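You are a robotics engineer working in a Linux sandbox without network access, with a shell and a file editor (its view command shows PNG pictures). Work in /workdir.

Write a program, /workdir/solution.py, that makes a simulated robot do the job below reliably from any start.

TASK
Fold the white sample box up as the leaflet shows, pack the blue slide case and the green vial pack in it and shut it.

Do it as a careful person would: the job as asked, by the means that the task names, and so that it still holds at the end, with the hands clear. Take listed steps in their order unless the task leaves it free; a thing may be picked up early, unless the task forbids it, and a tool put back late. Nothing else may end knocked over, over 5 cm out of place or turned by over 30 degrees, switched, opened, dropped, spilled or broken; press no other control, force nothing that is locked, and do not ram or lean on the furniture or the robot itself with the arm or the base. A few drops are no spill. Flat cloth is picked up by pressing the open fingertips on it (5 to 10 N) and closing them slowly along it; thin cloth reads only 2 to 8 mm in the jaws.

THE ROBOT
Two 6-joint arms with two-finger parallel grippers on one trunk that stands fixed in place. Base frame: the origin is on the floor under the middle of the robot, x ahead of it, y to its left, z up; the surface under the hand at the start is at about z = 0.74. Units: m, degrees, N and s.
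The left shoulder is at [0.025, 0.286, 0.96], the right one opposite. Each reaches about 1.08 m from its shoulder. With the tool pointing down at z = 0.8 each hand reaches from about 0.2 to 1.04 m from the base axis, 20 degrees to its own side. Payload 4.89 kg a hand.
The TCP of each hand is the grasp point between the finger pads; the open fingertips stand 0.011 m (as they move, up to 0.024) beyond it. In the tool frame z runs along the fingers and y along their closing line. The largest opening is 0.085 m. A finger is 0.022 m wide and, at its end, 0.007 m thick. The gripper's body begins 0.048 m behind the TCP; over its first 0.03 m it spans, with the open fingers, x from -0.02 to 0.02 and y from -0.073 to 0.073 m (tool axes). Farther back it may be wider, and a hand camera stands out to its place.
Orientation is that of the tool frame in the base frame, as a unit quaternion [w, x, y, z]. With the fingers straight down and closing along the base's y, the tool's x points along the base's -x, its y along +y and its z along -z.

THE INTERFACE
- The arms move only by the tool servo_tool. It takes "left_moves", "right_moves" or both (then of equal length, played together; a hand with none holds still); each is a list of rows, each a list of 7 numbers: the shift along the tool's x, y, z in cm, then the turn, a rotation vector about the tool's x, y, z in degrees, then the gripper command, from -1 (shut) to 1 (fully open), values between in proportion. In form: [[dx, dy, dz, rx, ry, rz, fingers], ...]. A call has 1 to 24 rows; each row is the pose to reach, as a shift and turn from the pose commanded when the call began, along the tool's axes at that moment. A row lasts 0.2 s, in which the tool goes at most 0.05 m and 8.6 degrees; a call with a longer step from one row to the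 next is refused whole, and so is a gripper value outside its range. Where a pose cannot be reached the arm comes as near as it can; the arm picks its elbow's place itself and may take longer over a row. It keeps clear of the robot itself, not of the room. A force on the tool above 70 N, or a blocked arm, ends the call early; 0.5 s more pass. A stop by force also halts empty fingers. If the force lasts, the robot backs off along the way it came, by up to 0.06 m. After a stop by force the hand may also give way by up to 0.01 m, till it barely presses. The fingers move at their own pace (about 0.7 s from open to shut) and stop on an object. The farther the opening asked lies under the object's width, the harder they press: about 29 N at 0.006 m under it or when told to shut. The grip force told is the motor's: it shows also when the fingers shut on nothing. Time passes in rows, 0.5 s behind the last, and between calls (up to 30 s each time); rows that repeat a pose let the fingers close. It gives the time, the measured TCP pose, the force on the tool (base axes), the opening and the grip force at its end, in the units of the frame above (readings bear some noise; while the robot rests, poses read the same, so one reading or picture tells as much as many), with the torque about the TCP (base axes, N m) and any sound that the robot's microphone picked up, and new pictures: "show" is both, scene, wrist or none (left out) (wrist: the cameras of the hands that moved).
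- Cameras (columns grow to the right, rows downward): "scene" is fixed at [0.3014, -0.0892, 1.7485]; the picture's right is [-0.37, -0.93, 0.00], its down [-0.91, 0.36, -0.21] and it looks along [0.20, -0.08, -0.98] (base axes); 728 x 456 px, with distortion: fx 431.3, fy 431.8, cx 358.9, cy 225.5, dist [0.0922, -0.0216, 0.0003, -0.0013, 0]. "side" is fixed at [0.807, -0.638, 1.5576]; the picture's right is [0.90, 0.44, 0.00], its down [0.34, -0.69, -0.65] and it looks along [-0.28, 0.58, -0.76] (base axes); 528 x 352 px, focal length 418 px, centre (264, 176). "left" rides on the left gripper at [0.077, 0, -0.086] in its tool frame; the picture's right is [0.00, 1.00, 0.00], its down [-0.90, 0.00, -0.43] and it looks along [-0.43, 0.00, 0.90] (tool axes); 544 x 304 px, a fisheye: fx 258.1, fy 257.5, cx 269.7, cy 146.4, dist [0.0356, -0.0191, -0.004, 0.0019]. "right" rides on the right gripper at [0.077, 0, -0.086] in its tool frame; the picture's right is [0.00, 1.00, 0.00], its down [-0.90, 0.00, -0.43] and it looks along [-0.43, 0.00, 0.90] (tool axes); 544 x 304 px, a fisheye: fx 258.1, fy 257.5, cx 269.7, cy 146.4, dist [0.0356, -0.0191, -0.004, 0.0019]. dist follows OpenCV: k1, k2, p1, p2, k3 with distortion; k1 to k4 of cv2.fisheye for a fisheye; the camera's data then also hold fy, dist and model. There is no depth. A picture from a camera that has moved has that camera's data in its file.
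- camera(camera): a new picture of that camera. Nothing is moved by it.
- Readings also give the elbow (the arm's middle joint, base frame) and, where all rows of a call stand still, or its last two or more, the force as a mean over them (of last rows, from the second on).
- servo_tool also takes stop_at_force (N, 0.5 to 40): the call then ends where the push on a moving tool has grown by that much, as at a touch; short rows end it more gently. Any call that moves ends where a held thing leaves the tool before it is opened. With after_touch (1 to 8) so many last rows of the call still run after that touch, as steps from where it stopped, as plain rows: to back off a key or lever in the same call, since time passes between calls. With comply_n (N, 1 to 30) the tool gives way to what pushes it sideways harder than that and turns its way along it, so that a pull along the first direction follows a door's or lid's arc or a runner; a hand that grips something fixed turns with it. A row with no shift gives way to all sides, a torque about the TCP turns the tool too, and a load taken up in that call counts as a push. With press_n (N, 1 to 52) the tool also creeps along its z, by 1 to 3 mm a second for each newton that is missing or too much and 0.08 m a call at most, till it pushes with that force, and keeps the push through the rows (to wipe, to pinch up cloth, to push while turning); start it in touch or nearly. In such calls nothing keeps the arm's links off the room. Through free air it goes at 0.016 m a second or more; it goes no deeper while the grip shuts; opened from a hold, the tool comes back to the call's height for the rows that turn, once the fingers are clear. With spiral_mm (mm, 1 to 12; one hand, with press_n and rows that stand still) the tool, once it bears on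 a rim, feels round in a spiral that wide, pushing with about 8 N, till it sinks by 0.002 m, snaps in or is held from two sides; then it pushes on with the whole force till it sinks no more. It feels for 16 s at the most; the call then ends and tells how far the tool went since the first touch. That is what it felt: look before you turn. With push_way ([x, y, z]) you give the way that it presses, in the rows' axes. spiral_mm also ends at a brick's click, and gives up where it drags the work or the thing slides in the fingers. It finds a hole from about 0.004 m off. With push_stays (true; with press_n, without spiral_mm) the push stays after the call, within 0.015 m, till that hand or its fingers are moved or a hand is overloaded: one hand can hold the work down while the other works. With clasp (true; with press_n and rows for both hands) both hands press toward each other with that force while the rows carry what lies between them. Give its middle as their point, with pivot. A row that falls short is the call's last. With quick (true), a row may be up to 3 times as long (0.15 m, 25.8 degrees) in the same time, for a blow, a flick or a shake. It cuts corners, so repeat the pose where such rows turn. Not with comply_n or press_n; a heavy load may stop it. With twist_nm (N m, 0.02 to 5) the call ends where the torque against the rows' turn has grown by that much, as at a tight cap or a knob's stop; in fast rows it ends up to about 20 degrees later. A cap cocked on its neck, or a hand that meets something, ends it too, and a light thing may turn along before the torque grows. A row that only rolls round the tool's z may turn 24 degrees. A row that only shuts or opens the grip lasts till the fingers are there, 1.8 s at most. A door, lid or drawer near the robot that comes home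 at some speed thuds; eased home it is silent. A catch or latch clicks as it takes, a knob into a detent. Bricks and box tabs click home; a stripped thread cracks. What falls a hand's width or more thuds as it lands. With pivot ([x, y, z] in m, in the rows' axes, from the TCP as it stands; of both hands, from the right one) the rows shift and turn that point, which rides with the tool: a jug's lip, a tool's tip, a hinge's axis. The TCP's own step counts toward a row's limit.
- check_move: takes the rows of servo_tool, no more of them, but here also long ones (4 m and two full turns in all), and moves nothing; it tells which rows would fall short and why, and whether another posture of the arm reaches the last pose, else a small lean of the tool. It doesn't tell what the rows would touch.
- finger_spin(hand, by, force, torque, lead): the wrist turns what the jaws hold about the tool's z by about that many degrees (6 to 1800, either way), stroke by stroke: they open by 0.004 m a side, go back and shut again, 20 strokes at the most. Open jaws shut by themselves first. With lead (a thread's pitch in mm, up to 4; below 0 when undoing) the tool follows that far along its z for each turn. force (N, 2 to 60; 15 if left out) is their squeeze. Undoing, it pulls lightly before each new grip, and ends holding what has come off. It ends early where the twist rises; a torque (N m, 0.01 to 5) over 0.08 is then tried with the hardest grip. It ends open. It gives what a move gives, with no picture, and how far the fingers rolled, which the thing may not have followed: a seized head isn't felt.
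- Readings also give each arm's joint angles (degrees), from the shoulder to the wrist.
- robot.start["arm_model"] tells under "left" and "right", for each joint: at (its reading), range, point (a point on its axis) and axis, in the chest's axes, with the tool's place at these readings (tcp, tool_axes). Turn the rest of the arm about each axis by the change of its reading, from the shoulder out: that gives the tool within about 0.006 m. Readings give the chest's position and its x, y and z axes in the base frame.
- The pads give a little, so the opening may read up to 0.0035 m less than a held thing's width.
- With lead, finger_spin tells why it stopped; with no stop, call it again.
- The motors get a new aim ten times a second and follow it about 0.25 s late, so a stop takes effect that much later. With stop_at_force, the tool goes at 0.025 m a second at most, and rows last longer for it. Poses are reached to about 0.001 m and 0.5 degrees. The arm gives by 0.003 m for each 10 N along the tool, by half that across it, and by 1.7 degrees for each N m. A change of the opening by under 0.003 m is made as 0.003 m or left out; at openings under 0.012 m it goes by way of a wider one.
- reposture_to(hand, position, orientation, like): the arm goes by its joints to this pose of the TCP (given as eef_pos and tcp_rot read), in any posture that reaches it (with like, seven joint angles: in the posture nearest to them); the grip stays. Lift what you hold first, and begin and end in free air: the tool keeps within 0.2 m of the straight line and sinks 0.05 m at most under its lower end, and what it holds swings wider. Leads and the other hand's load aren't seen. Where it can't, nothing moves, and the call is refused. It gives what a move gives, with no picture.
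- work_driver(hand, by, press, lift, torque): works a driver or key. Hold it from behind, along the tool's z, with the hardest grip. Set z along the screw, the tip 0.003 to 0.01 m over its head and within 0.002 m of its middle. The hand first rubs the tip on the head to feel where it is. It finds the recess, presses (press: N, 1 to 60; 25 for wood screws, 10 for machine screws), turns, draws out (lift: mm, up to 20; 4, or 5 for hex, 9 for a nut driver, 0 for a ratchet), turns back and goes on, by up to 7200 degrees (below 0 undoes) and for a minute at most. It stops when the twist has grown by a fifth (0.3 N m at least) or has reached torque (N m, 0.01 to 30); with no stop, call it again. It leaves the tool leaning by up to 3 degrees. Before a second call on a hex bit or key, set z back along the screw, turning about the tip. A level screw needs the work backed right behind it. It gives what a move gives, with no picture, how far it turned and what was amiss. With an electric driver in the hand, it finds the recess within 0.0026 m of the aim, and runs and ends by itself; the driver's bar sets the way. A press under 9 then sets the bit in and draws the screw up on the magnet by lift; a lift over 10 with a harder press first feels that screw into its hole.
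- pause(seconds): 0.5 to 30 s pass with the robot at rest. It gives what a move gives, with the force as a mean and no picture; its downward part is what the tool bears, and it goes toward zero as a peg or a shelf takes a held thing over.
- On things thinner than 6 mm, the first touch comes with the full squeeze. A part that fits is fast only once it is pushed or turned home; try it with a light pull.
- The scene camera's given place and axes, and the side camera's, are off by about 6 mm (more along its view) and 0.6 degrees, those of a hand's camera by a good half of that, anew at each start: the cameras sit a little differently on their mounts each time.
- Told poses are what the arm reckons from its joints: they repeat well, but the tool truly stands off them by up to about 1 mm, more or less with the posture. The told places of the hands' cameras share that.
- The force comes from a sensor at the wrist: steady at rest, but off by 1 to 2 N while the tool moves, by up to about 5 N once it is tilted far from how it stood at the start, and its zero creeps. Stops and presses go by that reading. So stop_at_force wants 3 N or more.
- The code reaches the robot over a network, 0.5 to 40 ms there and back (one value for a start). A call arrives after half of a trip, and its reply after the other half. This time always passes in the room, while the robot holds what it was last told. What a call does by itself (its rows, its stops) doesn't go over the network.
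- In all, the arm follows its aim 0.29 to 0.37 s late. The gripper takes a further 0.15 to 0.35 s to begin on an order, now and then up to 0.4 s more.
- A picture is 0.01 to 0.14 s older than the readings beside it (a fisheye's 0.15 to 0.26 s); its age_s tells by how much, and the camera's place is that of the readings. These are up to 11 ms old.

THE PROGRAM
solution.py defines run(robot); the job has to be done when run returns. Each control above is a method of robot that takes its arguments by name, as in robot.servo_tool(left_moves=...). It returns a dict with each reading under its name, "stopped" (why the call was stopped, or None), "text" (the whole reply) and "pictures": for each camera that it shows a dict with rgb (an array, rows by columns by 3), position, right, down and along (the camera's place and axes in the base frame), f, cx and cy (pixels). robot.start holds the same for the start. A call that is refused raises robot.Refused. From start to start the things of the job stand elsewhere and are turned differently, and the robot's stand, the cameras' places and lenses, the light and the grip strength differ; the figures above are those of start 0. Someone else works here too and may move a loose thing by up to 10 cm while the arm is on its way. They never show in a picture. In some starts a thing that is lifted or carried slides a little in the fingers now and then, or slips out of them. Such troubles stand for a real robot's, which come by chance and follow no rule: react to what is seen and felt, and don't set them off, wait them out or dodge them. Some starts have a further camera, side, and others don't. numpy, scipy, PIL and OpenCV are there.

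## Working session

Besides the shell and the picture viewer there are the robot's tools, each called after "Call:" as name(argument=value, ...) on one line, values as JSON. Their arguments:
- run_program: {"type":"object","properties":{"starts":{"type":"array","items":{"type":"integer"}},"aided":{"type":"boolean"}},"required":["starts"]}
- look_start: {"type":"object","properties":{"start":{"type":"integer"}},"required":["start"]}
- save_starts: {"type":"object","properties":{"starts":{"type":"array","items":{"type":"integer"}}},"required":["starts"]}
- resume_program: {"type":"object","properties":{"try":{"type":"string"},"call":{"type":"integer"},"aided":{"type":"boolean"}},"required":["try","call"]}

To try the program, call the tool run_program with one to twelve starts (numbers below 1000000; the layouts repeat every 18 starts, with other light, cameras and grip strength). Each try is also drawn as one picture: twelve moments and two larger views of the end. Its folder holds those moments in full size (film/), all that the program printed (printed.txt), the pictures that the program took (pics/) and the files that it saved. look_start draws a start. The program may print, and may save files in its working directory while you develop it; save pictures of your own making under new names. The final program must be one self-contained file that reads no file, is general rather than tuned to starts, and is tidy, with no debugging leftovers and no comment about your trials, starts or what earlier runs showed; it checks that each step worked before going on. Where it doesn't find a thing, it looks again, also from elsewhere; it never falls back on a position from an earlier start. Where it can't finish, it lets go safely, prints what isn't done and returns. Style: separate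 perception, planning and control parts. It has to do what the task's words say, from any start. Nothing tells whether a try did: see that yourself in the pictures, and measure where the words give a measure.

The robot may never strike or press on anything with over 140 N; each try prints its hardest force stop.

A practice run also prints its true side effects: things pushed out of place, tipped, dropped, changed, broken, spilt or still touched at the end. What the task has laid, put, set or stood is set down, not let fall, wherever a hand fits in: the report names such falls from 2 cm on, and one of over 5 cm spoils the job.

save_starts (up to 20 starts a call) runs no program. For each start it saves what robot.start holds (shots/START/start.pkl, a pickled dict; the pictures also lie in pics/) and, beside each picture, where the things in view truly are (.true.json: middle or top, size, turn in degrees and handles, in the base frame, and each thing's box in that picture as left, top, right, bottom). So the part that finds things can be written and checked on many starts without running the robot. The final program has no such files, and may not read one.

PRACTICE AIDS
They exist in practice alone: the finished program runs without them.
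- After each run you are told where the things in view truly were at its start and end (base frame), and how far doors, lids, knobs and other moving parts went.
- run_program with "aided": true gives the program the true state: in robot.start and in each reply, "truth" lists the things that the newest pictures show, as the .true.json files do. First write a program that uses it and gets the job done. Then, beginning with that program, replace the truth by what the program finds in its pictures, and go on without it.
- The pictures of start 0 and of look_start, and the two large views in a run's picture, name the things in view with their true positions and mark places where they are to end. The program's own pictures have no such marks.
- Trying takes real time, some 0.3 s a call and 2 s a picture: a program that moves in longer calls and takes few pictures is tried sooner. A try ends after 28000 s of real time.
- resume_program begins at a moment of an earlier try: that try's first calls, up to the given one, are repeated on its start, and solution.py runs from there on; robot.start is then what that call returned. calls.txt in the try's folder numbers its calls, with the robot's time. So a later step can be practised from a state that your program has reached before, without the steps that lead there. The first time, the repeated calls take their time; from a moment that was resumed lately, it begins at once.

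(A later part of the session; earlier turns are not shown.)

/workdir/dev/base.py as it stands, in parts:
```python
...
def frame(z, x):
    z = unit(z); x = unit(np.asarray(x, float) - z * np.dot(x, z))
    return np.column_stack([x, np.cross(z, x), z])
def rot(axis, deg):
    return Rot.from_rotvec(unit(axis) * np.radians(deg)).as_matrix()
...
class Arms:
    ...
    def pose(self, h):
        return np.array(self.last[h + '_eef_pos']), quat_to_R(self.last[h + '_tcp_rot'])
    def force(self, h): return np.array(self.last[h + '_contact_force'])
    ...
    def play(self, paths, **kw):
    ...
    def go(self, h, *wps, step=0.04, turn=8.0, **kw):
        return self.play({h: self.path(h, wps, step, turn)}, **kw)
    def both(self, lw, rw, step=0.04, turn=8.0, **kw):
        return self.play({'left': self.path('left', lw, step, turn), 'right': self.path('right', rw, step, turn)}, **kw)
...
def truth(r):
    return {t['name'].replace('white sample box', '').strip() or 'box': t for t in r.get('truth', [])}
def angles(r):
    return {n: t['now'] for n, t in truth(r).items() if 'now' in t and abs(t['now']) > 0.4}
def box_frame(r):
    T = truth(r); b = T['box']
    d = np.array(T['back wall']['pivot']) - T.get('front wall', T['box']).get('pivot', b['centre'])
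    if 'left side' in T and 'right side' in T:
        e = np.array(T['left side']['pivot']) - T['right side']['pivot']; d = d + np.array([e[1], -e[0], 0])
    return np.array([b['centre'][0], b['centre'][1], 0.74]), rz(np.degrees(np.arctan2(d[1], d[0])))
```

View /workdir/runs/003_start0/film.png

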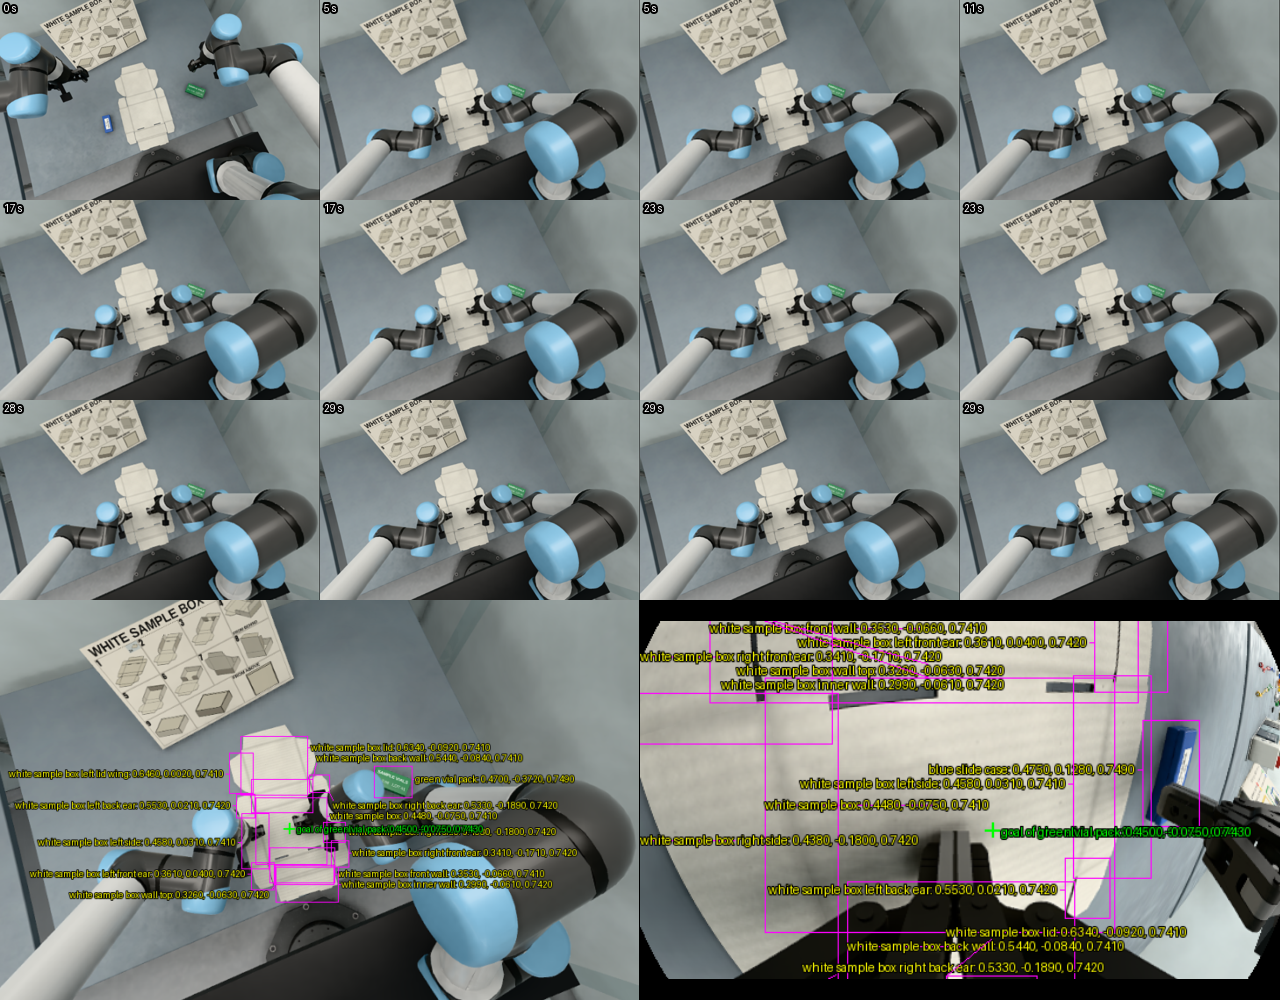

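View /workdir/dev/a.png

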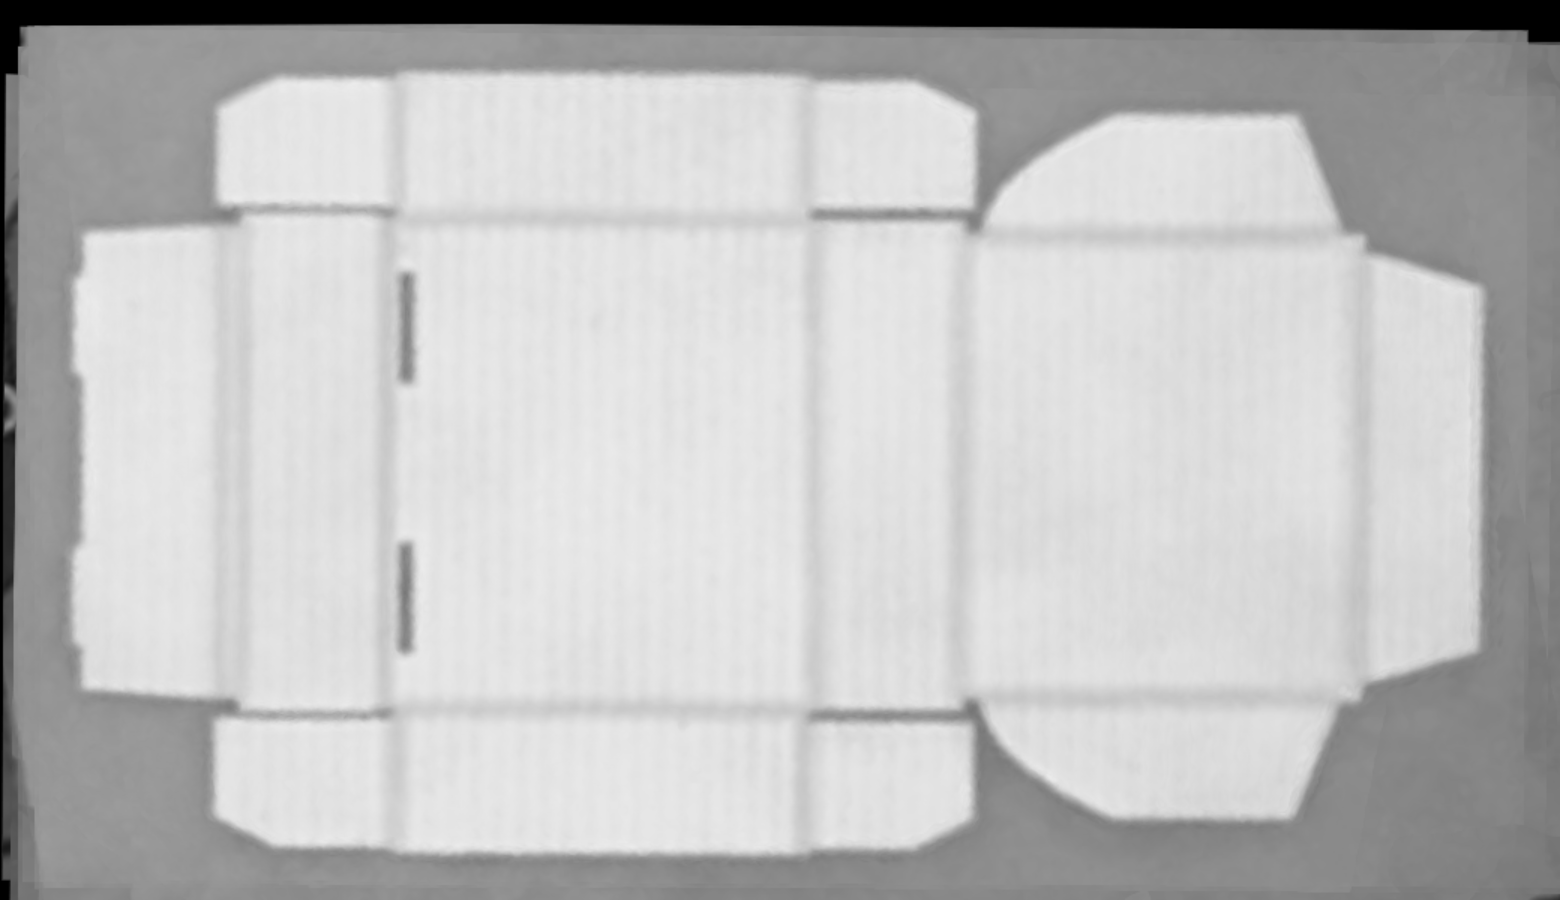

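```bash
cd /workdir; cat > dev/e3.py <<'EOF'
def run(robot):
    A = Arms(robot)
    c, B = box_frame(robot.start)
    W = lambda u, v, z: c + B @ np.array([u, v, z]) / 1000
    TIP = 0.024
    def tcp(tip, R): return tip - R[:, 2] * TIP
    def rep(tag, h='left'):
        r = A.last
        p, R = A.pose(h)
        T = truth(r)
        print(tag, np.round(B.T @ (p + R[:, 2] * TIP - c) * 1000, 1).tolist(), 'F', np.round(B.T @ r.get(h + '_mean force', A.force(h)), 1), 'Fr', A.force('right'), angles(r), T.get('box', {}).get('centre'), T.get('box', {}).get('tilt'))
    RR = B @ rot([1, 0, 0], 30) @ frame([0, 0, -1], [-1, 0, 0])
    RL = B @ frame([0, 0, -1], [0, 1, 0])
    A.both([(tcp(W(0, 150, 100), RL), RL, -1), (tcp(W(0, 150, 10), RL),)], [(tcp(W(0, -20, 100), RR), RR, -1), (tcp(W(0, -20, 8), RR),)])
    r = A.go('right', (None,), (None,), (None,),(None,),(None,), press_n=15, push_stays=True, push_way=list(RR.T @ [0, 0, -1.])); rep('press', 'right'); print(r['text'].split('\n')[-1])
    r = A.go('left', (tcp(W(0, 150, -8), RL),), step=0.002, stop_at_force=3); rep('touch')
    z0 = 0.0
    for v in (145, 143, 142, 141, 140, 139, 138, 137):
        r = A.go('left', (tcp(W(0, v, z0), RL),), (None,), (None,)); rep('in')
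        if abs((B.T @ A.force('left'))[1]) > 4: break
    L = v - 81.4 - 11
    for th in (3, 6, 10, 20, 30, 45):
        r = A.go('left', (tcp(W(0, 81.4 + 11 + L * np.cos(np.radians(th)), z0 + L * np.sin(np.radians(th)) * (1 if th < 20 else 0.7)), RL),), (None,), (None,), step=0.003); rep('arc')
    for v in (115, 100, 93, 85, 75):
        r = A.go('left', (tcp(W(0, v, 25), RL),), (None,), (None,), step=0.005); rep('push')
        r = A.go('left', (tcp(W(0, 135, 25), RL),), (None,), (None,), step=0.005); rep('  back')
    for k in range(3):
        A.last = robot.pause(seconds=10); rep('wait')
    A.go('left', (None,), show='both')
EOF
cat dev/base.py dev/e3.py > solution.py
```

```text
(no output)
```

Call:
run_program(starts=[0], aided=true)

```text
start 0: the program ran to its end; ended at 82 s after 29 calls; force stops 0; side effects: sp box is still touched; picture: runs/004_start0/film.png
truly, at the start (base frame, m): white sample box middle [0.448, -0.075, 0.741], turned -95.0 degrees; blue slide case middle [0.475, 0.128, 0.749], turned 173.0 degrees; white sample box inside top [0.45, -0.075, 0.743], turned -95.0 degrees; green vial pack middle [0.47, -0.372, 0.749], turned -134.0 degrees; white sample box right back ear middle [0.533, -0.189, 0.741], turned to 0.0 degrees (shut 90.0, open 0.0); white sample box right side middle [0.438, -0.18, 0.741], turned to -0.0 degrees (shut 90.0, open 0.0); white sample box right lid wing middle [0.628, -0.187, 0.741], turned to 0.0 degrees (shut 90.0, open 0.0); white sample box left back ear middle [0.553, 0.021, 0.741], turned to 0.0 degrees (shut 90.0, open 0.0); white sample box left lid wing middle [0.646, 0.002, 0.741], turned to 0.0 degrees (shut 90.0, open 0.0); white sample box left side middle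 [0.458, 0.031, 0.741], turned to -0.0 degrees (shut 90.0, open 0.0); white sample box right front ear middle [0.341, -0.171, 0.741], turned to -0.0 degrees (shut 90.0, open 0.0); white sample box lid middle [0.634, -0.092, 0.741], turned to -0.0 degrees (shut 90.0, open 0.0); white sample box back wall middle [0.544, -0.084, 0.741], turned to -0.0 degrees (shut 90.0, open 0.0); box leaflet middle [0.916, -0.014, 0.873], turned -80.0 degrees; white sample box lid flap middle [0.719, -0.1, 0.741], turned to 0.0 degrees (shut 90.0, open 0.0); white sample box left front ear middle [0.361, 0.04, 0.741], turned to -0.0 degrees (shut 90.0, open 0.0)
truly, at the end (base frame, m): white sample box middle [0.449, -0.075, 0.741], turned -95.0 degrees; blue slide case middle [0.475, 0.128, 0.749], turned 173.0 degrees; white sample box inside top [0.45, -0.076, 0.743], turned -95.0 degrees; green vial pack middle [0.47, -0.372, 0.749], turned -134.0 degrees; white sample box left side middle [0.458, 0.03, 0.741], turned to 0.0 degrees (shut 90.0, open 0.0); white sample box right side middle [0.439, -0.181, 0.742], turned to 0.1 degrees (shut 90.0, open 0.0); white sample box back wall middle [0.544, -0.084, 0.741], turned to 0.0 degrees (shut 90.0, open 0.0); white sample box front wall middle [0.353, -0.066, 0.741], turned to 0.0 degrees (shut 90.0, open 0.0); white sample box left back ear middle [0.553, 0.021, 0.742], turned to 0.0 degrees (shut 90.0, open 0.0); white sample box left front ear middle [0.361, 0.039, 0.742], turned to -0.0 degrees (shut 90.0, open 0.0); white sample box right back ear middle [0.534, -0.189, 0.742], turned to 0.0 degrees (shut 90.0, open 0.0); white sample box right front ear middle [0.342, -0.171, 0.742], turned to -0.0 degrees (shut 90.0,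 open 0.0); white sample box wall top middle [0.326, -0.064, 0.742], turned to -0.0 degrees (shut 90.0, open 0.0); white sample box inner wall middle [0.299, -0.061, 0.742], turned to -0.0 degrees (shut 90.0, open 0.0); white sample box lid middle [0.634, -0.093, 0.742], turned to -0.0 degrees (shut 90.0, open 0.0); white sample box left lid wing middle [0.646, 0.002, 0.742], turned to -0.0 degrees (shut 90.0, open 0.0)
truly, parts that move: white sample box right back ear turns from 90 (shut) to 0 (open) degrees: 0 at the start, 0 to 0 on the way, 0 at the end; white sample box right side turns from 90 (shut) to 0 (open) degrees: -0 at the start, -0 to 0.1 on the way, 0.1 at the end; white sample box right lid wing turns from 90 (shut) to 0 (open) degrees: 0 at the start, 0 to 0 on the way, 0 at the end; white sample box left back ear turns from 90 (shut) to 0 (open) degrees: 0 at the start, 0 to 0 on the way, 0 at the end; white sample box left lid wing turns from 90 (shut) to 0 (open) degrees: 0 at the start, 0 to 0 on the way, -0 at the end; white sample box left side turns from 90 (shut) to 0 (open) degrees: -0 at the start, -0 to 10.8 on the way, 0 at the end; white sample box right front ear turns from 90 (shut) to 0 (open) degrees: -0 at the start, -0 to -0 on the way, -0 at the end; white sample box lid turns from 90 (shut) to 0 (open) degrees: -0 at the start, -0 to -0 on the way, -0 at the end
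as was asked; the commanded pose now lies on the row's line, as far along as the tool got
touch [-0.2, 149.6, -0.4] F [ 0.4 -0.2 -0.3] Fr [-3.5  0.1 14. ] {} [0.448, -0.075, 0.741] 0
in [0.4, 145.3, 0.0] F [ 0.4 -0.7 -0.9] Fr [-3.6  0.  14.2] {} [0.448, -0.075, 0.741] 0
in [0.9, 143.1, -0.2] F [ 0.5 -0.1 -0.4] Fr [-3.5  0.2 14.3] {} [0.448, -0.075, 0.741] 0
in [-0.1, 142.2, 0.2] F [0.8 0.6 0.6] Fr [-3.7  0.2 14.2] {} [0.448, -0.075, 0.741] 0
in [0.6, 141.0, 0.2] F [ 0.4  0.6 -0.1] Fr [-3.6  0.1 14.4] {} [0.448, -0.075, 0.741] 0
in [0.5, 141.0, 0.3] F [ 1.5  2.9 -0.2] Fr [-3.6 -0.1 14.3] {} [0.448, -0.075, 0.741] 0
in [0.6, 140.7, 0.3] F [1.2 5.6 0.2] Fr [-3.4 -0.9 14.5] {} [0.448, -0.075, 0.741] 0
arc [0.5, 140.6, 2.1] F [ 0.   6.2 -0.9] Fr [-3.5 -1.3 14.5] {'left side': 2.1} [0.448, -0.075, 0.741] 0
arc [0.5, 140.2, 4.1] F [ 1.6  5.3 -1.6] Fr [-3.5 -1.7 14.2] {'left side': 4.6} [0.448, -0.075, 0.741] 0
arc [0.7, 139.8, 7.1] F [-0.6  6.3 -2.2] Fr [-3.3 -1.8 14.2] {'left side': 8.1} [0.448, -0.075, 0.741] 0
arc [0.8, 138.9, 9.8] F [ 0.   8.4 -2.1] Fr [-3.3 -3.1 14.5] {'left side': 10.8} [0.448, -0.075, 0.741] 0
arc [0.8, 132.5, 16.1] F [ 0.2 -0.1 -0.3] Fr [-3.1 -3.9 14.1] {} [0.448, -0.076, 0.741] 0
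arc [0.4, 125.6, 23.4] F [ 0.3 -0.1 -0.7] Fr [-3.  -3.4 14.5] {} [0.448, -0.076, 0.741] 0
push [-0.0, 114.6, 24.9] F [-0.1 -0.6 -0.7] Fr [-2.9 -3.5 14.4] {} [0.449, -0.076, 0.741] 0
  back [0.5, 135.1, 25.4] F [-0.1 -0.5  0. ] Fr [-2.9 -3.4 14.1] {} [0.449, -0.076, 0.741] 0
push [0.2, 100.3, 25.2] F [ 0.7  0.3 -0.4] Fr [-2.3 -3.9 14.1] {} [0.449, -0.076, 0.741] 0
  back [0.4, 134.7, 24.9] F [-0.3 -1.2 -0.4] Fr [-2.3 -3.6 14.1] {} [0.449, -0.076, 0.741] 0
push [0.6, 93.4, 25.6] F [ 1.1 -0.1 -0.4] Fr [-2.3 -3.4 14.2] {} [0.449, -0.076, 0.741] 0
  back [0.7, 135.0, 25.2] F [ 0.3 -0.7 -0.5] Fr [-2.3 -3.1 14.1] {} [0.449, -0.076, 0.741] 0
push [-0.1, 85.5, 25.0] F [ 0.   0.9 -0.1] Fr [-2.2 -3.4 14. ] {} [0.449, -0.076, 0.741] 0
  back [0.3, 134.5, 25.0] F [-0.2 -0.4 -0.4] Fr [-2.2 -3.  14. ] {} [0.449, -0.076, 0.741] 0
push [0.4, 75.5, 25.4] F [ 0.3  0.2 -0.2] Fr [-2.  -2.8 14. ] {} [0.449, -0.076, 0.741] 0
  back [0.2, 135.2, 25.4] F [ 0.3 -1.  -0.2] Fr [-1.9 -2.6 14.1] {} [0.449, -0.076, 0.741] 0
wait [0.2, 135.2, 25.4] F [ 0.4 -1.1 -0.2] Fr [-1.9 -2.1 14. ] {} [0.449, -0.075, 0.741] 0
wait [0.2, 135.2, 25.4] F [ 0.4 -1.1 -0.2] Fr [-1.9 -1.7 14. ] {} [0.449, -0.075, 0.741] 0
wait [0.2, 135.2, 25.4] F [ 0.4 -1.1 -0.2] Fr [-1.9 -1.5 13.9] {} [0.449, -0.075, 0.741] 0
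```

```bash
cd /workdir; cut -c1-200 runs/004_start0/printed.txt | head -22
```

```text
press [0.4, -20.3, 3.6] F [-3.3 -0.4 11.6] Fr [-3.7  0.  14.3] {} [0.448, -0.075, 0.741] 0
chest axes: [[1.0, 0.0, 0.0003], [0.0, 1.0, 0.0], [-0.0003, 0.0, 1.0]]
STOPPED stopped in row 7 (left hand): the force on the tool changed by as much as was asked; the commanded pose now lies on the row's line, as far along as the tool got
touch [-0.2, 149.6, -0.4] F [ 0.4 -0.2 -0.3] Fr [-3.5  0.1 14. ] {} [0.448, -0.075, 0.741] 0
in [0.4, 145.3, 0.0] F [ 0.4 -0.7 -0.9] Fr [-3.6  0.  14.2] {} [0.448, -0.075, 0.741] 0
in [0.9, 143.1, -0.2] F [ 0.5 -0.1 -0.4] Fr [-3.5  0.2 14.3] {} [0.448, -0.075, 0.741] 0
in [-0.1, 142.2, 0.2] F [0.8 0.6 0.6] Fr [-3.7  0.2 14.2] {} [0.448, -0.075, 0.741] 0
in [0.6, 141.0, 0.2] F [ 0.4  0.6 -0.1] Fr [-3.6  0.1 14.4] {} [0.448, -0.075, 0.741] 0
in [0.5, 141.0, 0.3] F [ 1.5  2.9 -0.2] Fr [-3.6 -0.1 14.3] {} [0.448, -0.075, 0.741] 0
in [0.6, 140.7, 0.3] F [1.2 5.6 0.2] Fr [-3.4 -0.9 14.5] {} [0.448, -0.075, 0.741] 0
arc [0.5, 140.6, 2.1] F [ 0.   6.2 -0.9] Fr [-3.5 -1.3 14.5] {'left side': 2.1} [0.448, -0.075, 0.741] 0
arc [0.5, 140.2, 4.1] F [ 1.6  5.3 -1.6] Fr [-3.5 -1.7 14.2] {'left side': 4.6} [0.448, -0.075, 0.741] 0
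arc [0.7, 139.8, 7.1] F [-0.6  6.3 -2.2] Fr [-3.3 -1.8 14.2] {'left side': 8.1} [0.448, -0.075, 0.741] 0
arc [0.8, 138.9, 9.8] F [ 0.   8.4 -2.1] Fr [-3.3 -3.1 14.5] {'left side': 10.8} [0.448, -0.075, 0.741] 0
arc [0.8, 132.5, 16.1] F [ 0.2 -0.1 -0.3] Fr [-3.1 -3.9 14.1] {} [0.448, -0.076, 0.741] 0
arc [0.4, 125.6, 23.4] F [ 0.3 -0.1 -0.7] Fr [-3.  -3.4 14.5] {} [0.448, -0.076, 0.741] 0
push [-0.0, 114.6, 24.9] F [-0.1 -0.6 -0.7] Fr [-2.9 -3.5 14.4] {} [0.449, -0.076, 0.741] 0
  back [0.5, 135.1, 25.4] F [-0.1 -0.5  0. ] Fr [-2.9 -3.4 14.1] {} [0.449, -0.076, 0.741] 0
push [0.2, 100.3, 25.2] F [ 0.7  0.3 -0.4] Fr [-2.3 -3.9 14.1] {} [0.449, -0.076, 0.741] 0
  back [0.4, 134.7, 24.9] F [-0.3 -1.2 -0.4] Fr [-2.3 -3.6 14.1] {} [0.449, -0.076, 0.741] 0
push [0.6, 93.4, 25.6] F [ 1.1 -0.1 -0.4] Fr [-2.3 -3.4 14.2] {} [0.449, -0.076, 0.741] 0
  back [0.7, 135.0, 25.2] F [ 0.3 -0.7 -0.5] Fr [-2.3 -3.1 14.1] {} [0.449, -0.076, 0.741] 0
```

```bash
cd /workdir; cat > dev/e4.py <<'EOF'
def run(robot):
    A = Arms(robot)
    c, B = box_frame(robot.start)
    W = lambda u, v, z: c + B @ np.array([u, v, z]) / 1000
    TIP = 0.0237
    def tcp(tip, R): return tip - R[:, 2] * TIP
    def rep(tag, h='left'):
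        r = A.last
        p, R = A.pose(h)
        T = truth(r)
        print(tag, np.round(B.T @ (p + R[:, 2] * TIP - c) * 1000, 1).tolist(), 'F', np.round(B.T @ A.force(h), 1), angles(r), np.round(B.T @ (T['box']['centre'] - c) * 1000)[:2], T['box']['tilt'])
    RR = B @ rot([1, 0, 0], 30) @ frame([0, 0, -1], [-1, 0, 0])
    RL = B @ frame([0, 0, -1], [0, 1, 0])
    A.both([(tcp(W(0, 150, 100), RL), RL, -1), (tcp(W(0, 150, 10), RL),)], [(tcp(W(0, 0, 100), RR), RR, -1), (tcp(W(0, 0, 8), RR),)])
    r = A.go('right', (None,), (None,), (None,),(None,),(None,), press_n=30, push_stays=True, push_way=list(RR.T @ [0, 0, -1.])); rep('press', 'right')
    def arc(th, ov, lean):
        t = np.radians(th); r = 48.6 - ov
        R = B @ rot([1, 0, 0], lean) @ B.T @ RL
        e = W(0, 81.4 + r * np.cos(t) + 1.5 * np.sin(t), 1.5 + r * np.sin(t) - 1.5 * np.cos(t))
        return (tcp(e + R[:, 0] * 0.011, R), R, -1)
    for ov, k, top in ((3, 0, 20), (3, 0, 40), (4.5, 0, 40), (3, 0.5, 40), (4.5, 0.5, 40)):
        A.go('left', (tcp(W(0, 150, 30), RL), RL), (tcp(W(0, 150, 3), RL), RL), (tcp(W(0, 146, -0.3), RL),), (None,))
        if abs(angles(A.last).get('left side', 0)) > 3: break
        A.play({'left': [arc(0, -2, 0), arc(0, 0, 0), arc(0, ov, 0), arc(0, ov, 0)]}); rep('in')
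        A.play({'left': [arc(th, ov, k * th) for th in np.arange(0, top + 1, 5)]}); rep(f'arc {ov} {k} {top}')
        A.play({'left': [arc(top, -5, k * top), arc(top, -25, k * top)]}); rep('rel')
        if abs(angles(A.last).get('left side', 0)) > 8: break
    A.go('left', (tcp(W(0, 155, 40), RL), RL), (tcp(W(0, 155, 2), RL), RL), (tcp(W(0, 140, 2), RL), RL), (tcp(W(0, 130, 8), RL), RL)); rep('under')
    for v, z in ((120, 15), (105, 25), (94, 25), (85, 25), (78, 25), (70, 25)):
        r = A.go('left', (tcp(W(0, v, z), RL),), (None,), (None,), step=0.005); rep('push')
        r = A.go('left', (tcp(W(0, 140, z), RL),), (None,), (None,), step=0.01); rep('  back')
    for k in range(2):
        A.last = robot.pause(seconds=10); rep('wait')
    A.go('left', (None,), show='both')
EOF
cat dev/base.py dev/e4.py > solution.py
```

```text
(no output)
```

Call:
run_program(starts=[0], aided=true)

```text
start 0: the program ran to its end; ended at 71 s after 26 calls; force stops 0; side effects: sp box is still touched; picture: runs/005_start0/film.png
truly, at the start (base frame, m): white sample box middle [0.448, -0.075, 0.741], turned -95.0 degrees; blue slide case middle [0.475, 0.128, 0.749], turned 173.0 degrees; white sample box inside top [0.45, -0.075, 0.743], turned -95.0 degrees; green vial pack middle [0.47, -0.372, 0.749], turned -134.0 degrees; white sample box right back ear middle [0.533, -0.189, 0.741], turned to 0.0 degrees (shut 90.0, open 0.0); white sample box right side middle [0.438, -0.18, 0.741], turned to -0.0 degrees (shut 90.0, open 0.0); white sample box right lid wing middle [0.628, -0.187, 0.741], turned to 0.0 degrees (shut 90.0, open 0.0); white sample box left back ear middle [0.553, 0.021, 0.741], turned to 0.0 degrees (shut 90.0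, open 0.0); white sample box left lid wing middle [0.646, 0.002, 0.741], turned to 0.0 degrees (shut 90.0, open 0.0); white sample box left side middle [0.458, 0.031, 0.741], turned to -0.0 degrees (shut 90.0, open 0.0); white sample box right front ear middle [0.341, -0.171, 0.741], turned to -0.0 degrees (shut 90.0, open 0.0); white sample box lid middle [0.634, -0.092, 0.741], turned to -0.0 degrees (shut 90.0, open 0.0); white sample box back wall middle [0.544, -0.084, 0.741], turned to -0.0 degrees (shut 90.0, open 0.0); box leaflet middle [0.916, -0.014, 0.873], turned -80.0 degrees; white sample box lid flap middle [0.719, -0.1, 0.741], turned to 0.0 degrees (shut 90.0, open 0.0); white sample box left front ear middle [0.361, 0.04, 0.741], turned to -0.0 degrees (shut 90.0, open 0.0)
truly, at the end (base frame, m): white sample box middle [0.45, -0.077, 0.741], turned -96.0 degrees; blue slide case middle [0.475, 0.128, 0.749], turned 173.0 degrees; white sample box inside top [0.451, -0.077, 0.743], turned -96.0 degrees; green vial pack middle [0.47, -0.372, 0.749], turned -134.0 degrees; white sample box left side middle [0.458, 0.013, 0.764], turned to 67.7 degrees (shut 90.0, open 0.0); white sample box right side middle [0.44, -0.182, 0.742], turned to 0.1 degrees (shut 90.0, open 0.0); white sample box front wall middle [0.354, -0.068, 0.742], turned to 0.0 degrees (shut 90.0, open 0.0); white sample box back wall middle [0.545, -0.086, 0.741], turned to 0.1 degrees (shut 90.0, open 0.0); white sample box left front ear middle [0.361, 0.023, 0.764], turned to -0.0 degrees (shut 90.0, open 0.0); white sample box left back ear middle [0.553, 0.004, 0.764], turned to 0.0 degrees (shut 90.0, open 0.0); white sample box wall top middle [0.327, -0.065, 0.742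], turned to -0.0 degrees (shut 90.0, open 0.0); white sample box right back ear middle [0.534, -0.191, 0.742], turned to 0.1 degrees (shut 90.0, open 0.0); white sample box right front ear middle [0.343, -0.172, 0.742], turned to -0.0 degrees (shut 90.0, open 0.0); white sample box inner wall middle [0.3, -0.062, 0.742], turned to -0.0 degrees (shut 90.0, open 0.0); white sample box lid middle [0.635, -0.095, 0.742], turned to -0.1 degrees (shut 90.0, open 0.0); white sample box left lid wing middle [0.647, 0.0, 0.742], turned to 0.0 degrees (shut 90.0, open 0.0)
truly, parts that move: white sample box right back ear turns from 90 (shut) to 0 (open) degrees: 0 at the start, 0 to 0.1 on the way, 0.1 at the end; white sample box right side turns from 90 (shut) to 0 (open) degrees: -0 at the start, -0 to 0.1 on the way, 0.1 at the end; white sample box right lid wing turns from 90 (shut) to 0 (open) degrees: 0 at the start, 0 to 0 on the way, -0 at the end; white sample box left back ear turns from 90 (shut) to 0 (open) degrees: 0 at the start, 0 to 0.1 on the way, 0 at the end; white sample box left lid wing turns from 90 (shut) to 0 (open) degrees: 0 at the start, 0 to 0 on the way, 0 at the end; white sample box left side turns from 90 (shut) to 0 (open) degrees: -0 at the start, -0 to 132.2 on the way, 67.7 at the end; white sample box right front ear turns from 90 (shut) to 0 (open) degrees: -0 at the start, -0 to -0 on the way, -0 at the end; white sample box lid turns from 90 (shut) to 0 (open) degrees: -0 at the start, -0.1 to -0 on the way, -0.1 at the end
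press [0.4, 0.2, 3.8] F [-6.8 -1.4 30.8] {} [0. 0.] 0
in [-0.5, 140.9, 0.3] F [1.2 9.9 0.7] {} [0. 0.] 0
arc 3 0 20 [-0.4, 139.0, 13.7] F [ 0.2  9.9 -2.3] {'left side': 16.3} [0. 0.] 0
rel [-0.5, 161.5, 25.4] F [ 0.3 -1.   0.1] {'left side': 0.7} [0. 0.] 0
in [-0.1, 140.9, 0.3] F [1.3 9.2 0.5] {'left side': 0.6} [1. 0.] 0
arc 3 0 40 [-0.2, 131.2, 29.8] F [0.2 8.6 0.5] {'left side': 38.7} [1. 0.] 0
rel [-0.2, 149.0, 47.9] F [ 0.7 -0.5  0.1] {'left side': 13.9} [1. 0.] 0
under [0.2, 135.8, 9.8] F [-0.4 19.3  4.8] {'left side': 22.1} [ 1. -1.] 0
push [0.4, 121.0, 16.3] F [1.2 8.3 3.3] {'left side': 50.2} [ 1. -3.] 0
  back [-0.5, 139.4, 15.1] F [ 1.3 -0.4 -0.5] {'left side': 22.0} [ 1. -3.] 0
push [0.2, 105.3, 25.6] F [-1.1  2.9  0.3] {'left side': 72.3} [ 1. -3.] 0
  back [-0.2, 139.2, 24.6] F [ 0.1 -0.8  0. ] {'left side': 34.6} [ 1. -3.] 0
push [0.0, 94.3, 25.1] F [0.4 3.3 1. ] {'left side': 86.2} [ 1. -3.] 0
  back [-0.0, 139.8, 25.5] F [-0.4 -1.  -0.5] {'left side': 42.3} [ 1. -3.] 0
push [-0.2, 86.0, 24.8] F [ 1.1  4.9 -0.3] {'left side': 103.3} [ 1. -3.] 0
  back [-0.7, 139.2, 25.0] F [-0.3 -0.6  0.2] {'left side': 51.1} [ 1. -3.] 0
push [-0.6, 78.8, 24.4] F [1.5 5.7 0.1] {'left side': 119.4} [ 2. -2.] 0
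  back [-0.4, 139.0, 25.3] F [-0.3 -0.3 -0.4] {'left side': 60.5} [ 2. -2.] 0
push [0.2, 70.4, 25.5] F [0.3 4.  0.6] {'left side': 132.2} [ 2. -2.] 0
  back [0.1, 139.5, 25.3] F [ 0.4 -0.8 -0.3] {'left side': 67.7} [ 2. -2.] 0
wait [0.0, 139.5, 25.2] F [ 0.3 -0.8 -0.3] {'left side': 67.7} [ 2. -2.] 0
wait [0.1, 139.5, 25.2] F [ 0.4 -0.9 -0.2] {'left side': 67.7} [ 2. -2.] 0
```

```bash
cd /workdir; cat > dev/e5.py <<'EOF'
def run(robot):
    A = Arms(robot)
    c, B = box_frame(robot.start)
    W = lambda u, v, z: c + B @ np.array([u, v, z]) / 1000
    TIP = 0.0237
    def tcp(tip, R): return tip - R[:, 2] * TIP
    def rep(tag, h='left'):
        r = A.last
        p, R = A.pose(h)
        T = truth(r)
        print(tag, np.round(B.T @ (p + R[:, 2] * TIP - c) * 1000, 1).tolist(), 'F', np.round(B.T @ A.force(h), 1), angles(r), np.round(B.T @ (T['box']['centre'] - c) * 1000)[:2], T['box']['tilt'])
    RL = B @ frame([0, 0, -1], [0, 1, 0])
    def at(th, r=35):
        t = np.radians(th)
        return (tcp(W(0, 81.4 + r * np.cos(t) + 1.5 * np.sin(t) + 11, 1.5 + r * np.sin(t) - 1.5 * np.cos(t)), RL), RL, -1)
    for top, wait in ((90, 0), (145, 0), (145, 0), (145, 20), (160, 0), (170, 0), (178, 0), (183, 0), (183, 10)):
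        A.go('left', *[at(t) for t in np.linspace(80, top, 10)], (None,), (None,)); rep('push')
        if wait: robot.pause(seconds=wait)
        A.go('left', *[at(t) for t in np.linspace(top, 80, 10)], (tcp(W(0, 130, 35), RL),), (None,)); rep('   back')
    A.go('left', (None,), show='both')
EOF
cat dev/base.py dev/e5.py > solution.py
```

```text
(no output)
```

Call:
resume_program(try="005_start0", call=26, aided=true)

```text
start 0: the program ran to its end; ended at 157 s after 21 calls; force stops 0; side effects: sp box is still touched; picture: runs/006_start0/film.png
truly, at the start (base frame, m): white sample box middle [0.448, -0.075, 0.741], turned -95.0 degrees; blue slide case middle [0.475, 0.128, 0.749], turned 173.0 degrees; white sample box inside top [0.45, -0.075, 0.743], turned -95.0 degrees; green vial pack middle [0.47, -0.372, 0.749], turned -134.0 degrees; white sample box right back ear middle [0.533, -0.189, 0.741], turned to 0.0 degrees (shut 90.0, open 0.0); white sample box right side middle [0.438, -0.18, 0.741], turned to -0.0 degrees (shut 90.0, open 0.0); white sample box right lid wing middle [0.628, -0.187, 0.741], turned to 0.0 degrees (shut 90.0, open 0.0); white sample box left back ear middle [0.553, 0.021, 0.741], turned to 0.0 degrees (shut 90.0, open 0.0); white sample box left lid wing middle [0.646, 0.002, 0.741], turned to 0.0 degrees (shut 90.0, open 0.0); white sample box left side middle [0.458, 0.031, 0.741], turned to -0.0 degrees (shut 90.0, open 0.0); white sample box right front ear middle [0.341, -0.171, 0.741], turned to -0.0 degrees (shut 90.0, open 0.0); white sample box lid middle [0.634, -0.092, 0.741], turned to -0.0 degrees (shut 90.0, open 0.0); white sample box back wall middle [0.544, -0.084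, 0.741], turned to -0.0 degrees (shut 90.0, open 0.0); box leaflet middle [0.916, -0.014, 0.873], turned -80.0 degrees; white sample box lid flap middle [0.719, -0.1, 0.741], turned to 0.0 degrees (shut 90.0, open 0.0); white sample box left front ear middle [0.361, 0.04, 0.741], turned to -0.0 degrees (shut 90.0, open 0.0)
truly, at the end (base frame, m): white sample box middle [0.45, -0.077, 0.741], turned -96.0 degrees; blue slide case middle [0.475, 0.128, 0.749], turned 173.0 degrees; white sample box inside top [0.452, -0.077, 0.743], turned -96.0 degrees; green vial pack middle [0.47, -0.372, 0.749], turned -134.0 degrees; white sample box left side middle [0.458, 0.001, 0.765], turned to 96.8 degrees (shut 90.0, open 0.0); white sample box right side middle [0.44, -0.182, 0.742], turned to 0.1 degrees (shut 90.0, open 0.0); white sample box left front ear middle [0.372, 0.03, 0.768], turned to -45.1 degrees (shut 90.0, open 0.0); white sample box left back ear middle [0.547, 0.011, 0.767], turned to -45.2 degrees (shut 90.0, open 0.0); white sample box front wall middle [0.355, -0.068, 0.742], turned to 0.0 degrees (shut 90.0, open 0.0); white sample box back wall middle [0.545, -0.087, 0.741], turned to 0.2 degrees (shut 90.0, open 0.0); white sample box wall top middle [0.328, -0.065, 0.742], turned to -0.0 degrees (shut 90.0, open 0.0); white sample box right back ear middle [0.534, -0.192, 0.742], turned to 0.2 degrees (shut 90.0, open 0.0); white sample box right front ear middle [0.343, -0.172, 0.742], turned to -0.0 degrees (shut 90.0, open 0.0); white sample box inner wall middle [0.301, -0.062, 0.742], turned to -0.0 degrees (shut 90.0, open 0.0); white sample box lid middle [0.636, -0.096, 0.742], turned to -0.2 degrees (shut 90.0, open 0.0); white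 sample box left lid wing middle [0.648, -0.001, 0.742], turned to 0.0 degrees (shut 90.0, open 0.0)
truly, parts that move: white sample box right back ear turns from 90 (shut) to 0 (open) degrees: 0 at the start, 0 to 0.2 on the way, 0.2 at the end; white sample box right side turns from 90 (shut) to 0 (open) degrees: -0 at the start, -0 to 0.1 on the way, 0.1 at the end; white sample box right lid wing turns from 90 (shut) to 0 (open) degrees: 0 at the start, 0 to 0 on the way, -0 at the end; white sample box left back ear turns from 90 (shut) to 0 (open) degrees: 0 at the start, -78.9 to 0.1 on the way, -45.2 at the end; white sample box left lid wing turns from 90 (shut) to 0 (open) degrees: 0 at the start, 0 to 0 on the way, 0 at the end; white sample box left side turns from 90 (shut) to 0 (open) degrees: -0 at the start, -0 to 161.8 on the way, 96.8 at the end; white sample box right front ear turns from 90 (shut) to 0 (open) degrees: -0 at the start, -0 to -0 on the way, -0 at the end; white sample box lid turns from 90 (shut) to 0 (open) degrees: -0 at the start, -0.2 to -0 on the way, -0.2 at the end
push [-0.0, 94.1, 36.4] F [ 0.4  1.4 -0.3] {'left side': 90.4} [0. 0.] 0
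   back [-0.4, 129.9, 35.2] F [ 0.3 -0.5 -0.4] {'left side': 67.7} [0. 0.] 0
push [-0.2, 66.4, 24.3] F [-1.5  7.2  6.3] {'left side': 140.8, 'left back ear': -12.3, 'left front ear': -12.3} [0. 0.] 0
   back [-0.2, 130.1, 35.2] F [ 0.  -0.1  0.2] {'left side': 75.3, 'left back ear': -1.0, 'left front ear': -0.9} [0. 0.] 0
push [0.4, 66.2, 24.5] F [-0.4  7.4  6. ] {'left side': 141.0, 'left back ear': -12.7, 'left front ear': -12.8} [0. 0.] 0
   back [-0.2, 130.4, 35.0] F [ 0.3 -0.5  0. ] {'left side': 78.7, 'left back ear': -1.0, 'left front ear': -1.0} [0. 0.] 0
push [0.2, 66.5, 24.6] F [-0.   7.5  5.9] {'left side': 140.8, 'left back ear': -12.3, 'left front ear': -12.3} [0. 0.] 0
   back [-0.6, 130.2, 34.6] F [ 0.4 -0.8 -0.5] {'left side': 84.4, 'left back ear': -1.0, 'left front ear': -1.0} [0. 0.] 0
push [-0.3, 63.6, 20.2] F [-3.5 12.9 16.3] {'left side': 148.9, 'left back ear': -33.4, 'left front ear': -33.4} [0. 0.] 0
   back [-0.0, 130.1, 35.1] F [ 0.7 -0.7  0.2] {'left side': 86.5, 'left back ear': -19.3, 'left front ear': -19.3} [0. 0.] 0
push [-0.1, 60.3, 14.1] F [-3.1 10.  14.9] {'left side': 160.3, 'left back ear': -75.3, 'left front ear': -75.4} [0. 0.] 0
   back [-0.1, 129.9, 34.6] F [ 0.3 -1.1 -0.3] {'left side': 90.1, 'left back ear': -36.0, 'left front ear': -35.9} [0. 0.] 0
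push [-0.0, 60.5, 13.3] F [-4.7 13.5 25.7] {'left side': 161.4, 'left back ear': -78.9, 'left front ear': -78.8} [0. 0.] 0
   back [-0.3, 130.4, 34.7] F [ 0.  -0.4 -0.3] {'left side': 92.8, 'left back ear': -39.8, 'left front ear': -39.8} [0. 0.] 0
push [0.1, 59.8, 13.0] F [-7.  14.  30.6] {'left side': 161.7, 'left back ear': -78.9, 'left front ear': -78.8} [0. 0.] 0
   back [-0.2, 130.1, 34.9] F [-0.9 -0.9  0.1] {'left side': 94.5, 'left back ear': -42.1, 'left front ear': -42.1} [0. 0.] 0
push [0.2, 59.9, 13.1] F [-7.4 13.3 30.4] {'left side': 161.8, 'left back ear': -78.9, 'left front ear': -78.8} [0. 0.] 0
   back [-0.5, 129.7, 35.0] F [-0.1 -0.2 -0.4] {'left side': 96.8, 'left front ear': -45.1, 'left back ear': -45.2} [0. 0.] 0
```

```bash
cd /workdir; cat > dev/e6.py <<'EOF'
def run(robot):
    A = Arms(robot)
    c, B = box_frame(robot.start)
    W = lambda u, v, z: c + B @ np.array([u, v, z]) / 1000
    TIP = 0.0237
    def tcp(tip, R): return tip - R[:, 2] * TIP
    def rep(tag, h='left'):
        r = A.last
        print(tag, r['time'], 'F', np.round(B.T @ A.force(h), 1), angles(r).get('left side'))
    RL = B @ frame([0, 0, -1], [0, 1, 0])
    def at(th, r=35):
        t = np.radians(th)
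        return (tcp(W(0, 81.4 + r * np.cos(t) + 1.5 * np.sin(t) + 11, 1.5 + r * np.sin(t) - 1.5 * np.cos(t)), RL), RL, -1)
    def rev(th, r=40):
        t = np.radians(th)
        return (tcp(W(0, 81.4 + r * np.cos(t) - 1.5 * np.sin(t) - 11, 1.5 + r * np.sin(t) + 1.5 * np.cos(t)), RL), RL, -1)
    def fwd(top, wait):
        A.go('left', *[at(t) for t in np.linspace(80, top, 10)], (None,), (None,)); rep('push')
        while wait > 0: A.last = robot.pause(seconds=min(wait, 30)); wait -= 30; rep('  held')
        A.go('left', *[at(t) for t in np.linspace(top, 80, 10)], (tcp(W(0, 135, 35), RL),), (None,)); rep('   back')
    for top, wait in ((133, 3), (133, 10), (133, 30), (133, 90)): fwd(top, wait)
    A.go('left', (tcp(W(0, 135, 70), RL),), (tcp(W(0, 65, 70), RL),), rev(90))
    for top in (50, 30, 15, 2):
        A.go('left', *[rev(t) for t in np.linspace(90, top, 10)], (None,), (None,)); rep('rev')
        A.last = robot.pause(seconds=5)
        A.go('left', *[rev(t) for t in np.linspace(top, 90, 10)], (None,)); rep('   back')
    A.go('left', (tcp(W(0, 65, 70), RL),), (tcp(W(0, 135, 70), RL),), (tcp(W(0, 135, 15), RL),))
    A.go('left', (tcp(W(0, 110, 15), RL),))
    for top, wait in ((90, 0), (90, 10), (90, 30)): fwd(top, wait)
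EOF
cat dev/base.py dev/e6.py > solution.py
```

```text
(no output)
```

Call:
resume_program(try="005_start0", call=26, aided=true)

```text
start 0: the program ran to its end; ended at 340 s after 37 calls; force stops 0; side effects: sp box is still touched; picture: runs/007_start0/film.png
truly, at the start (base frame, m): white sample box middle [0.448, -0.075, 0.741], turned -95.0 degrees; blue slide case middle [0.475, 0.128, 0.749], turned 173.0 degrees; white sample box inside top [0.45, -0.075, 0.743], turned -95.0 degrees; green vial pack middle [0.47, -0.372, 0.749], turned -134.0 degrees; white sample box right back ear middle [0.533, -0.189, 0.741], turned to 0.0 degrees (shut 90.0, open 0.0); white sample box right side middle [0.438, -0.18, 0.741], turned to -0.0 degrees (shut 90.0, open 0.0); white sample box right lid wing middle [0.628, -0.187, 0.741], turned to 0.0 degrees (shut 90.0, open 0.0); white sample box left back ear middle [0.553, 0.021, 0.741], turned to 0.0 degrees (shut 90.0, open 0.0); white sample box left lid wing middle [0.646, 0.002, 0.741], turned to 0.0 degrees (shut 90.0, open 0.0); white sample box left side middle [0.458, 0.031, 0.741], turned to -0.0 degrees (shut 90.0, open 0.0); white sample box right front ear middle [0.341, -0.171, 0.741], turned to -0.0 degrees (shut 90.0, open 0.0); white sample box lid middle [0.634, -0.092, 0.741], turned to -0.0 degrees (shut 90.0, open 0.0); white sample box back wall middle [0.544, -0.084, 0.741], turned to -0.0 degrees (shut 90.0, open 0.0); box leaflet middle [0.916, -0.014, 0.873], turned -80.0 degrees; white sample box lid flap middle [0.719, -0.1, 0.741], turned to 0.0 degrees (shut 90.0, open 0.0); white sample box left front ear middle [0.361, 0.04, 0.741], turned to -0.0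 degrees (shut 90.0, open 0.0)
truly, at the end (base frame, m): white sample box middle [0.45, -0.076, 0.741], turned -96.0 degrees; blue slide case middle [0.475, 0.128, 0.749], turned 173.0 degrees; white sample box inside top [0.452, -0.076, 0.743], turned -96.0 degrees; green vial pack middle [0.47, -0.372, 0.749], turned -134.0 degrees; white sample box left side middle [0.46, 0.027, 0.751], turned to 22.8 degrees (shut 90.0, open 0.0); white sample box right side middle [0.44, -0.181, 0.742], turned to 0.2 degrees (shut 90.0, open 0.0); white sample box back wall middle [0.545, -0.085, 0.741], turned to 0.1 degrees (shut 90.0, open 0.0); white sample box front wall middle [0.355, -0.067, 0.742], turned to 0.0 degrees (shut 90.0, open 0.0); white sample box left back ear middle [0.555, 0.018, 0.751], turned to -0.1 degrees (shut 90.0, open 0.0); white sample box left front ear middle [0.363, 0.037, 0.751], turned to -0.0 degrees (shut 90.0, open 0.0); white sample box wall top middle [0.327, -0.064, 0.742], turned to -0.0 degrees (shut 90.0, open 0.0); white sample box right back ear middle [0.535, -0.19, 0.742], turned to 0.2 degrees (shut 90.0, open 0.0); white sample box right front ear middle [0.343, -0.172, 0.742], turned to -0.0 degrees (shut 90.0, open 0.0); white sample box inner wall middle [0.3, -0.062, 0.742], turned to -0.0 degrees (shut 90.0, open 0.0); white sample box lid middle [0.635, -0.094, 0.742], turned to -0.1 degrees (shut 90.0, open 0.0); white sample box left lid wing middle [0.647, 0.001, 0.742], turned to -0.0 degrees (shut 90.0, open 0.0)
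truly, parts that move: white sample box right back ear turns from 90 (shut) to 0 (open) degrees: 0 at the start, 0 to 0.2 on the way, 0.2 at the end; white sample box right side turns from 90 (shut) to 0 (open) degrees: -0 at the start, -0 to 0.2 on the way, 0.2 at the end; white sample box right lid wing turns from 90 (shut) to 0 (open) degrees: 0 at the start, 0 to 0 on the way, 0 at the end; white sample box left back ear turns from 90 (shut) to 0 (open) degrees: 0 at the start, -0.1 to 0 on the way, -0.1 at the end; white sample box left lid wing turns from 90 (shut) to 0 (open) degrees: 0 at the start, 0 to 0 on the way, -0 at the end; white sample box left side turns from 90 (shut) to 0 (open) degrees: -0 at the start, -0 to 133 on the way, 22.8 at the end; white sample box right front ear turns from 90 (shut) to 0 (open) degrees: -0 at the start, -0 to -0 on the way, -0 at the end; white sample box lid turns from 90 (shut) to 0 (open) degrees: -0 at the start, -0.1 to -0 on the way, -0.1 at the end
push 74.0 F [0.3 2.1 2.7] 131.8
  held 77.6 F [0.4 1.9 2.8] 132.0
   back 80.6 F [ 0.5 -1.1 -0.1] 76.2
push 83.6 F [0.7 2.1 2. ] 132.7
  held 94.2 F [1.  2.  2.3] 132.8
   back 97.2 F [-0.2 -1.   0.4] 78.9
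push 100.2 F [0.8 3.  0.7] 132.2
  held 130.8 F [0.5 2.5 0.6] 132.3
   back 133.8 F [ 0.1 -0.6 -1.4] 78.9
push 136.8 F [1.  2.8 1.1] 132.9
  held 167.3 F [0.4 2.7 1.2] 132.9
  held 197.8 F [0.6 2.4 1.2] 133.0
  held 228.4 F [0.3 2.3 1.4] 133.0
   back 231.4 F [-0.5 -1.1 -0.9] 79.1
rev 235.8 F [-0.2 -1.8  0.6] 50.8
   back 244.2 F [ 0.1 -0.1 -0.5] 63.5
rev 247.2 F [-0.4 -2.3  0.9] 30.9
   back 255.5 F [ 0.  -0.1  0.2] 51.1
rev 258.6 F [-0.2 -1.2  0.9] 15.2
   back 266.9 F [ 0.1 -0.3 -0.2] 35.4
rev 269.9 F [ 1.1 -1.3  1.5] 2.9
   back 278.3 F [-0.4 -0.7 -0.3] 22.8
push 283.7 F [-0.4 -0.5  0.1] 22.8
   back 286.7 F [-0.3 -0.9 -0.8] 22.8
push 289.7 F [-0.8 -0.6 -0.6] 22.8
  held 300.3 F [-0.7 -0.6 -0.4] 22.8
   back 303.3 F [ 0.4 -1.7 -0.1] 22.8
push 306.3 F [ 0.5 -0.8 -0.3] 22.8
  held 336.9 F [ 0.3 -1.  -0.5] 22.8
   back 339.9 F [ 0.3 -0.6 -0.5] 22.8
```

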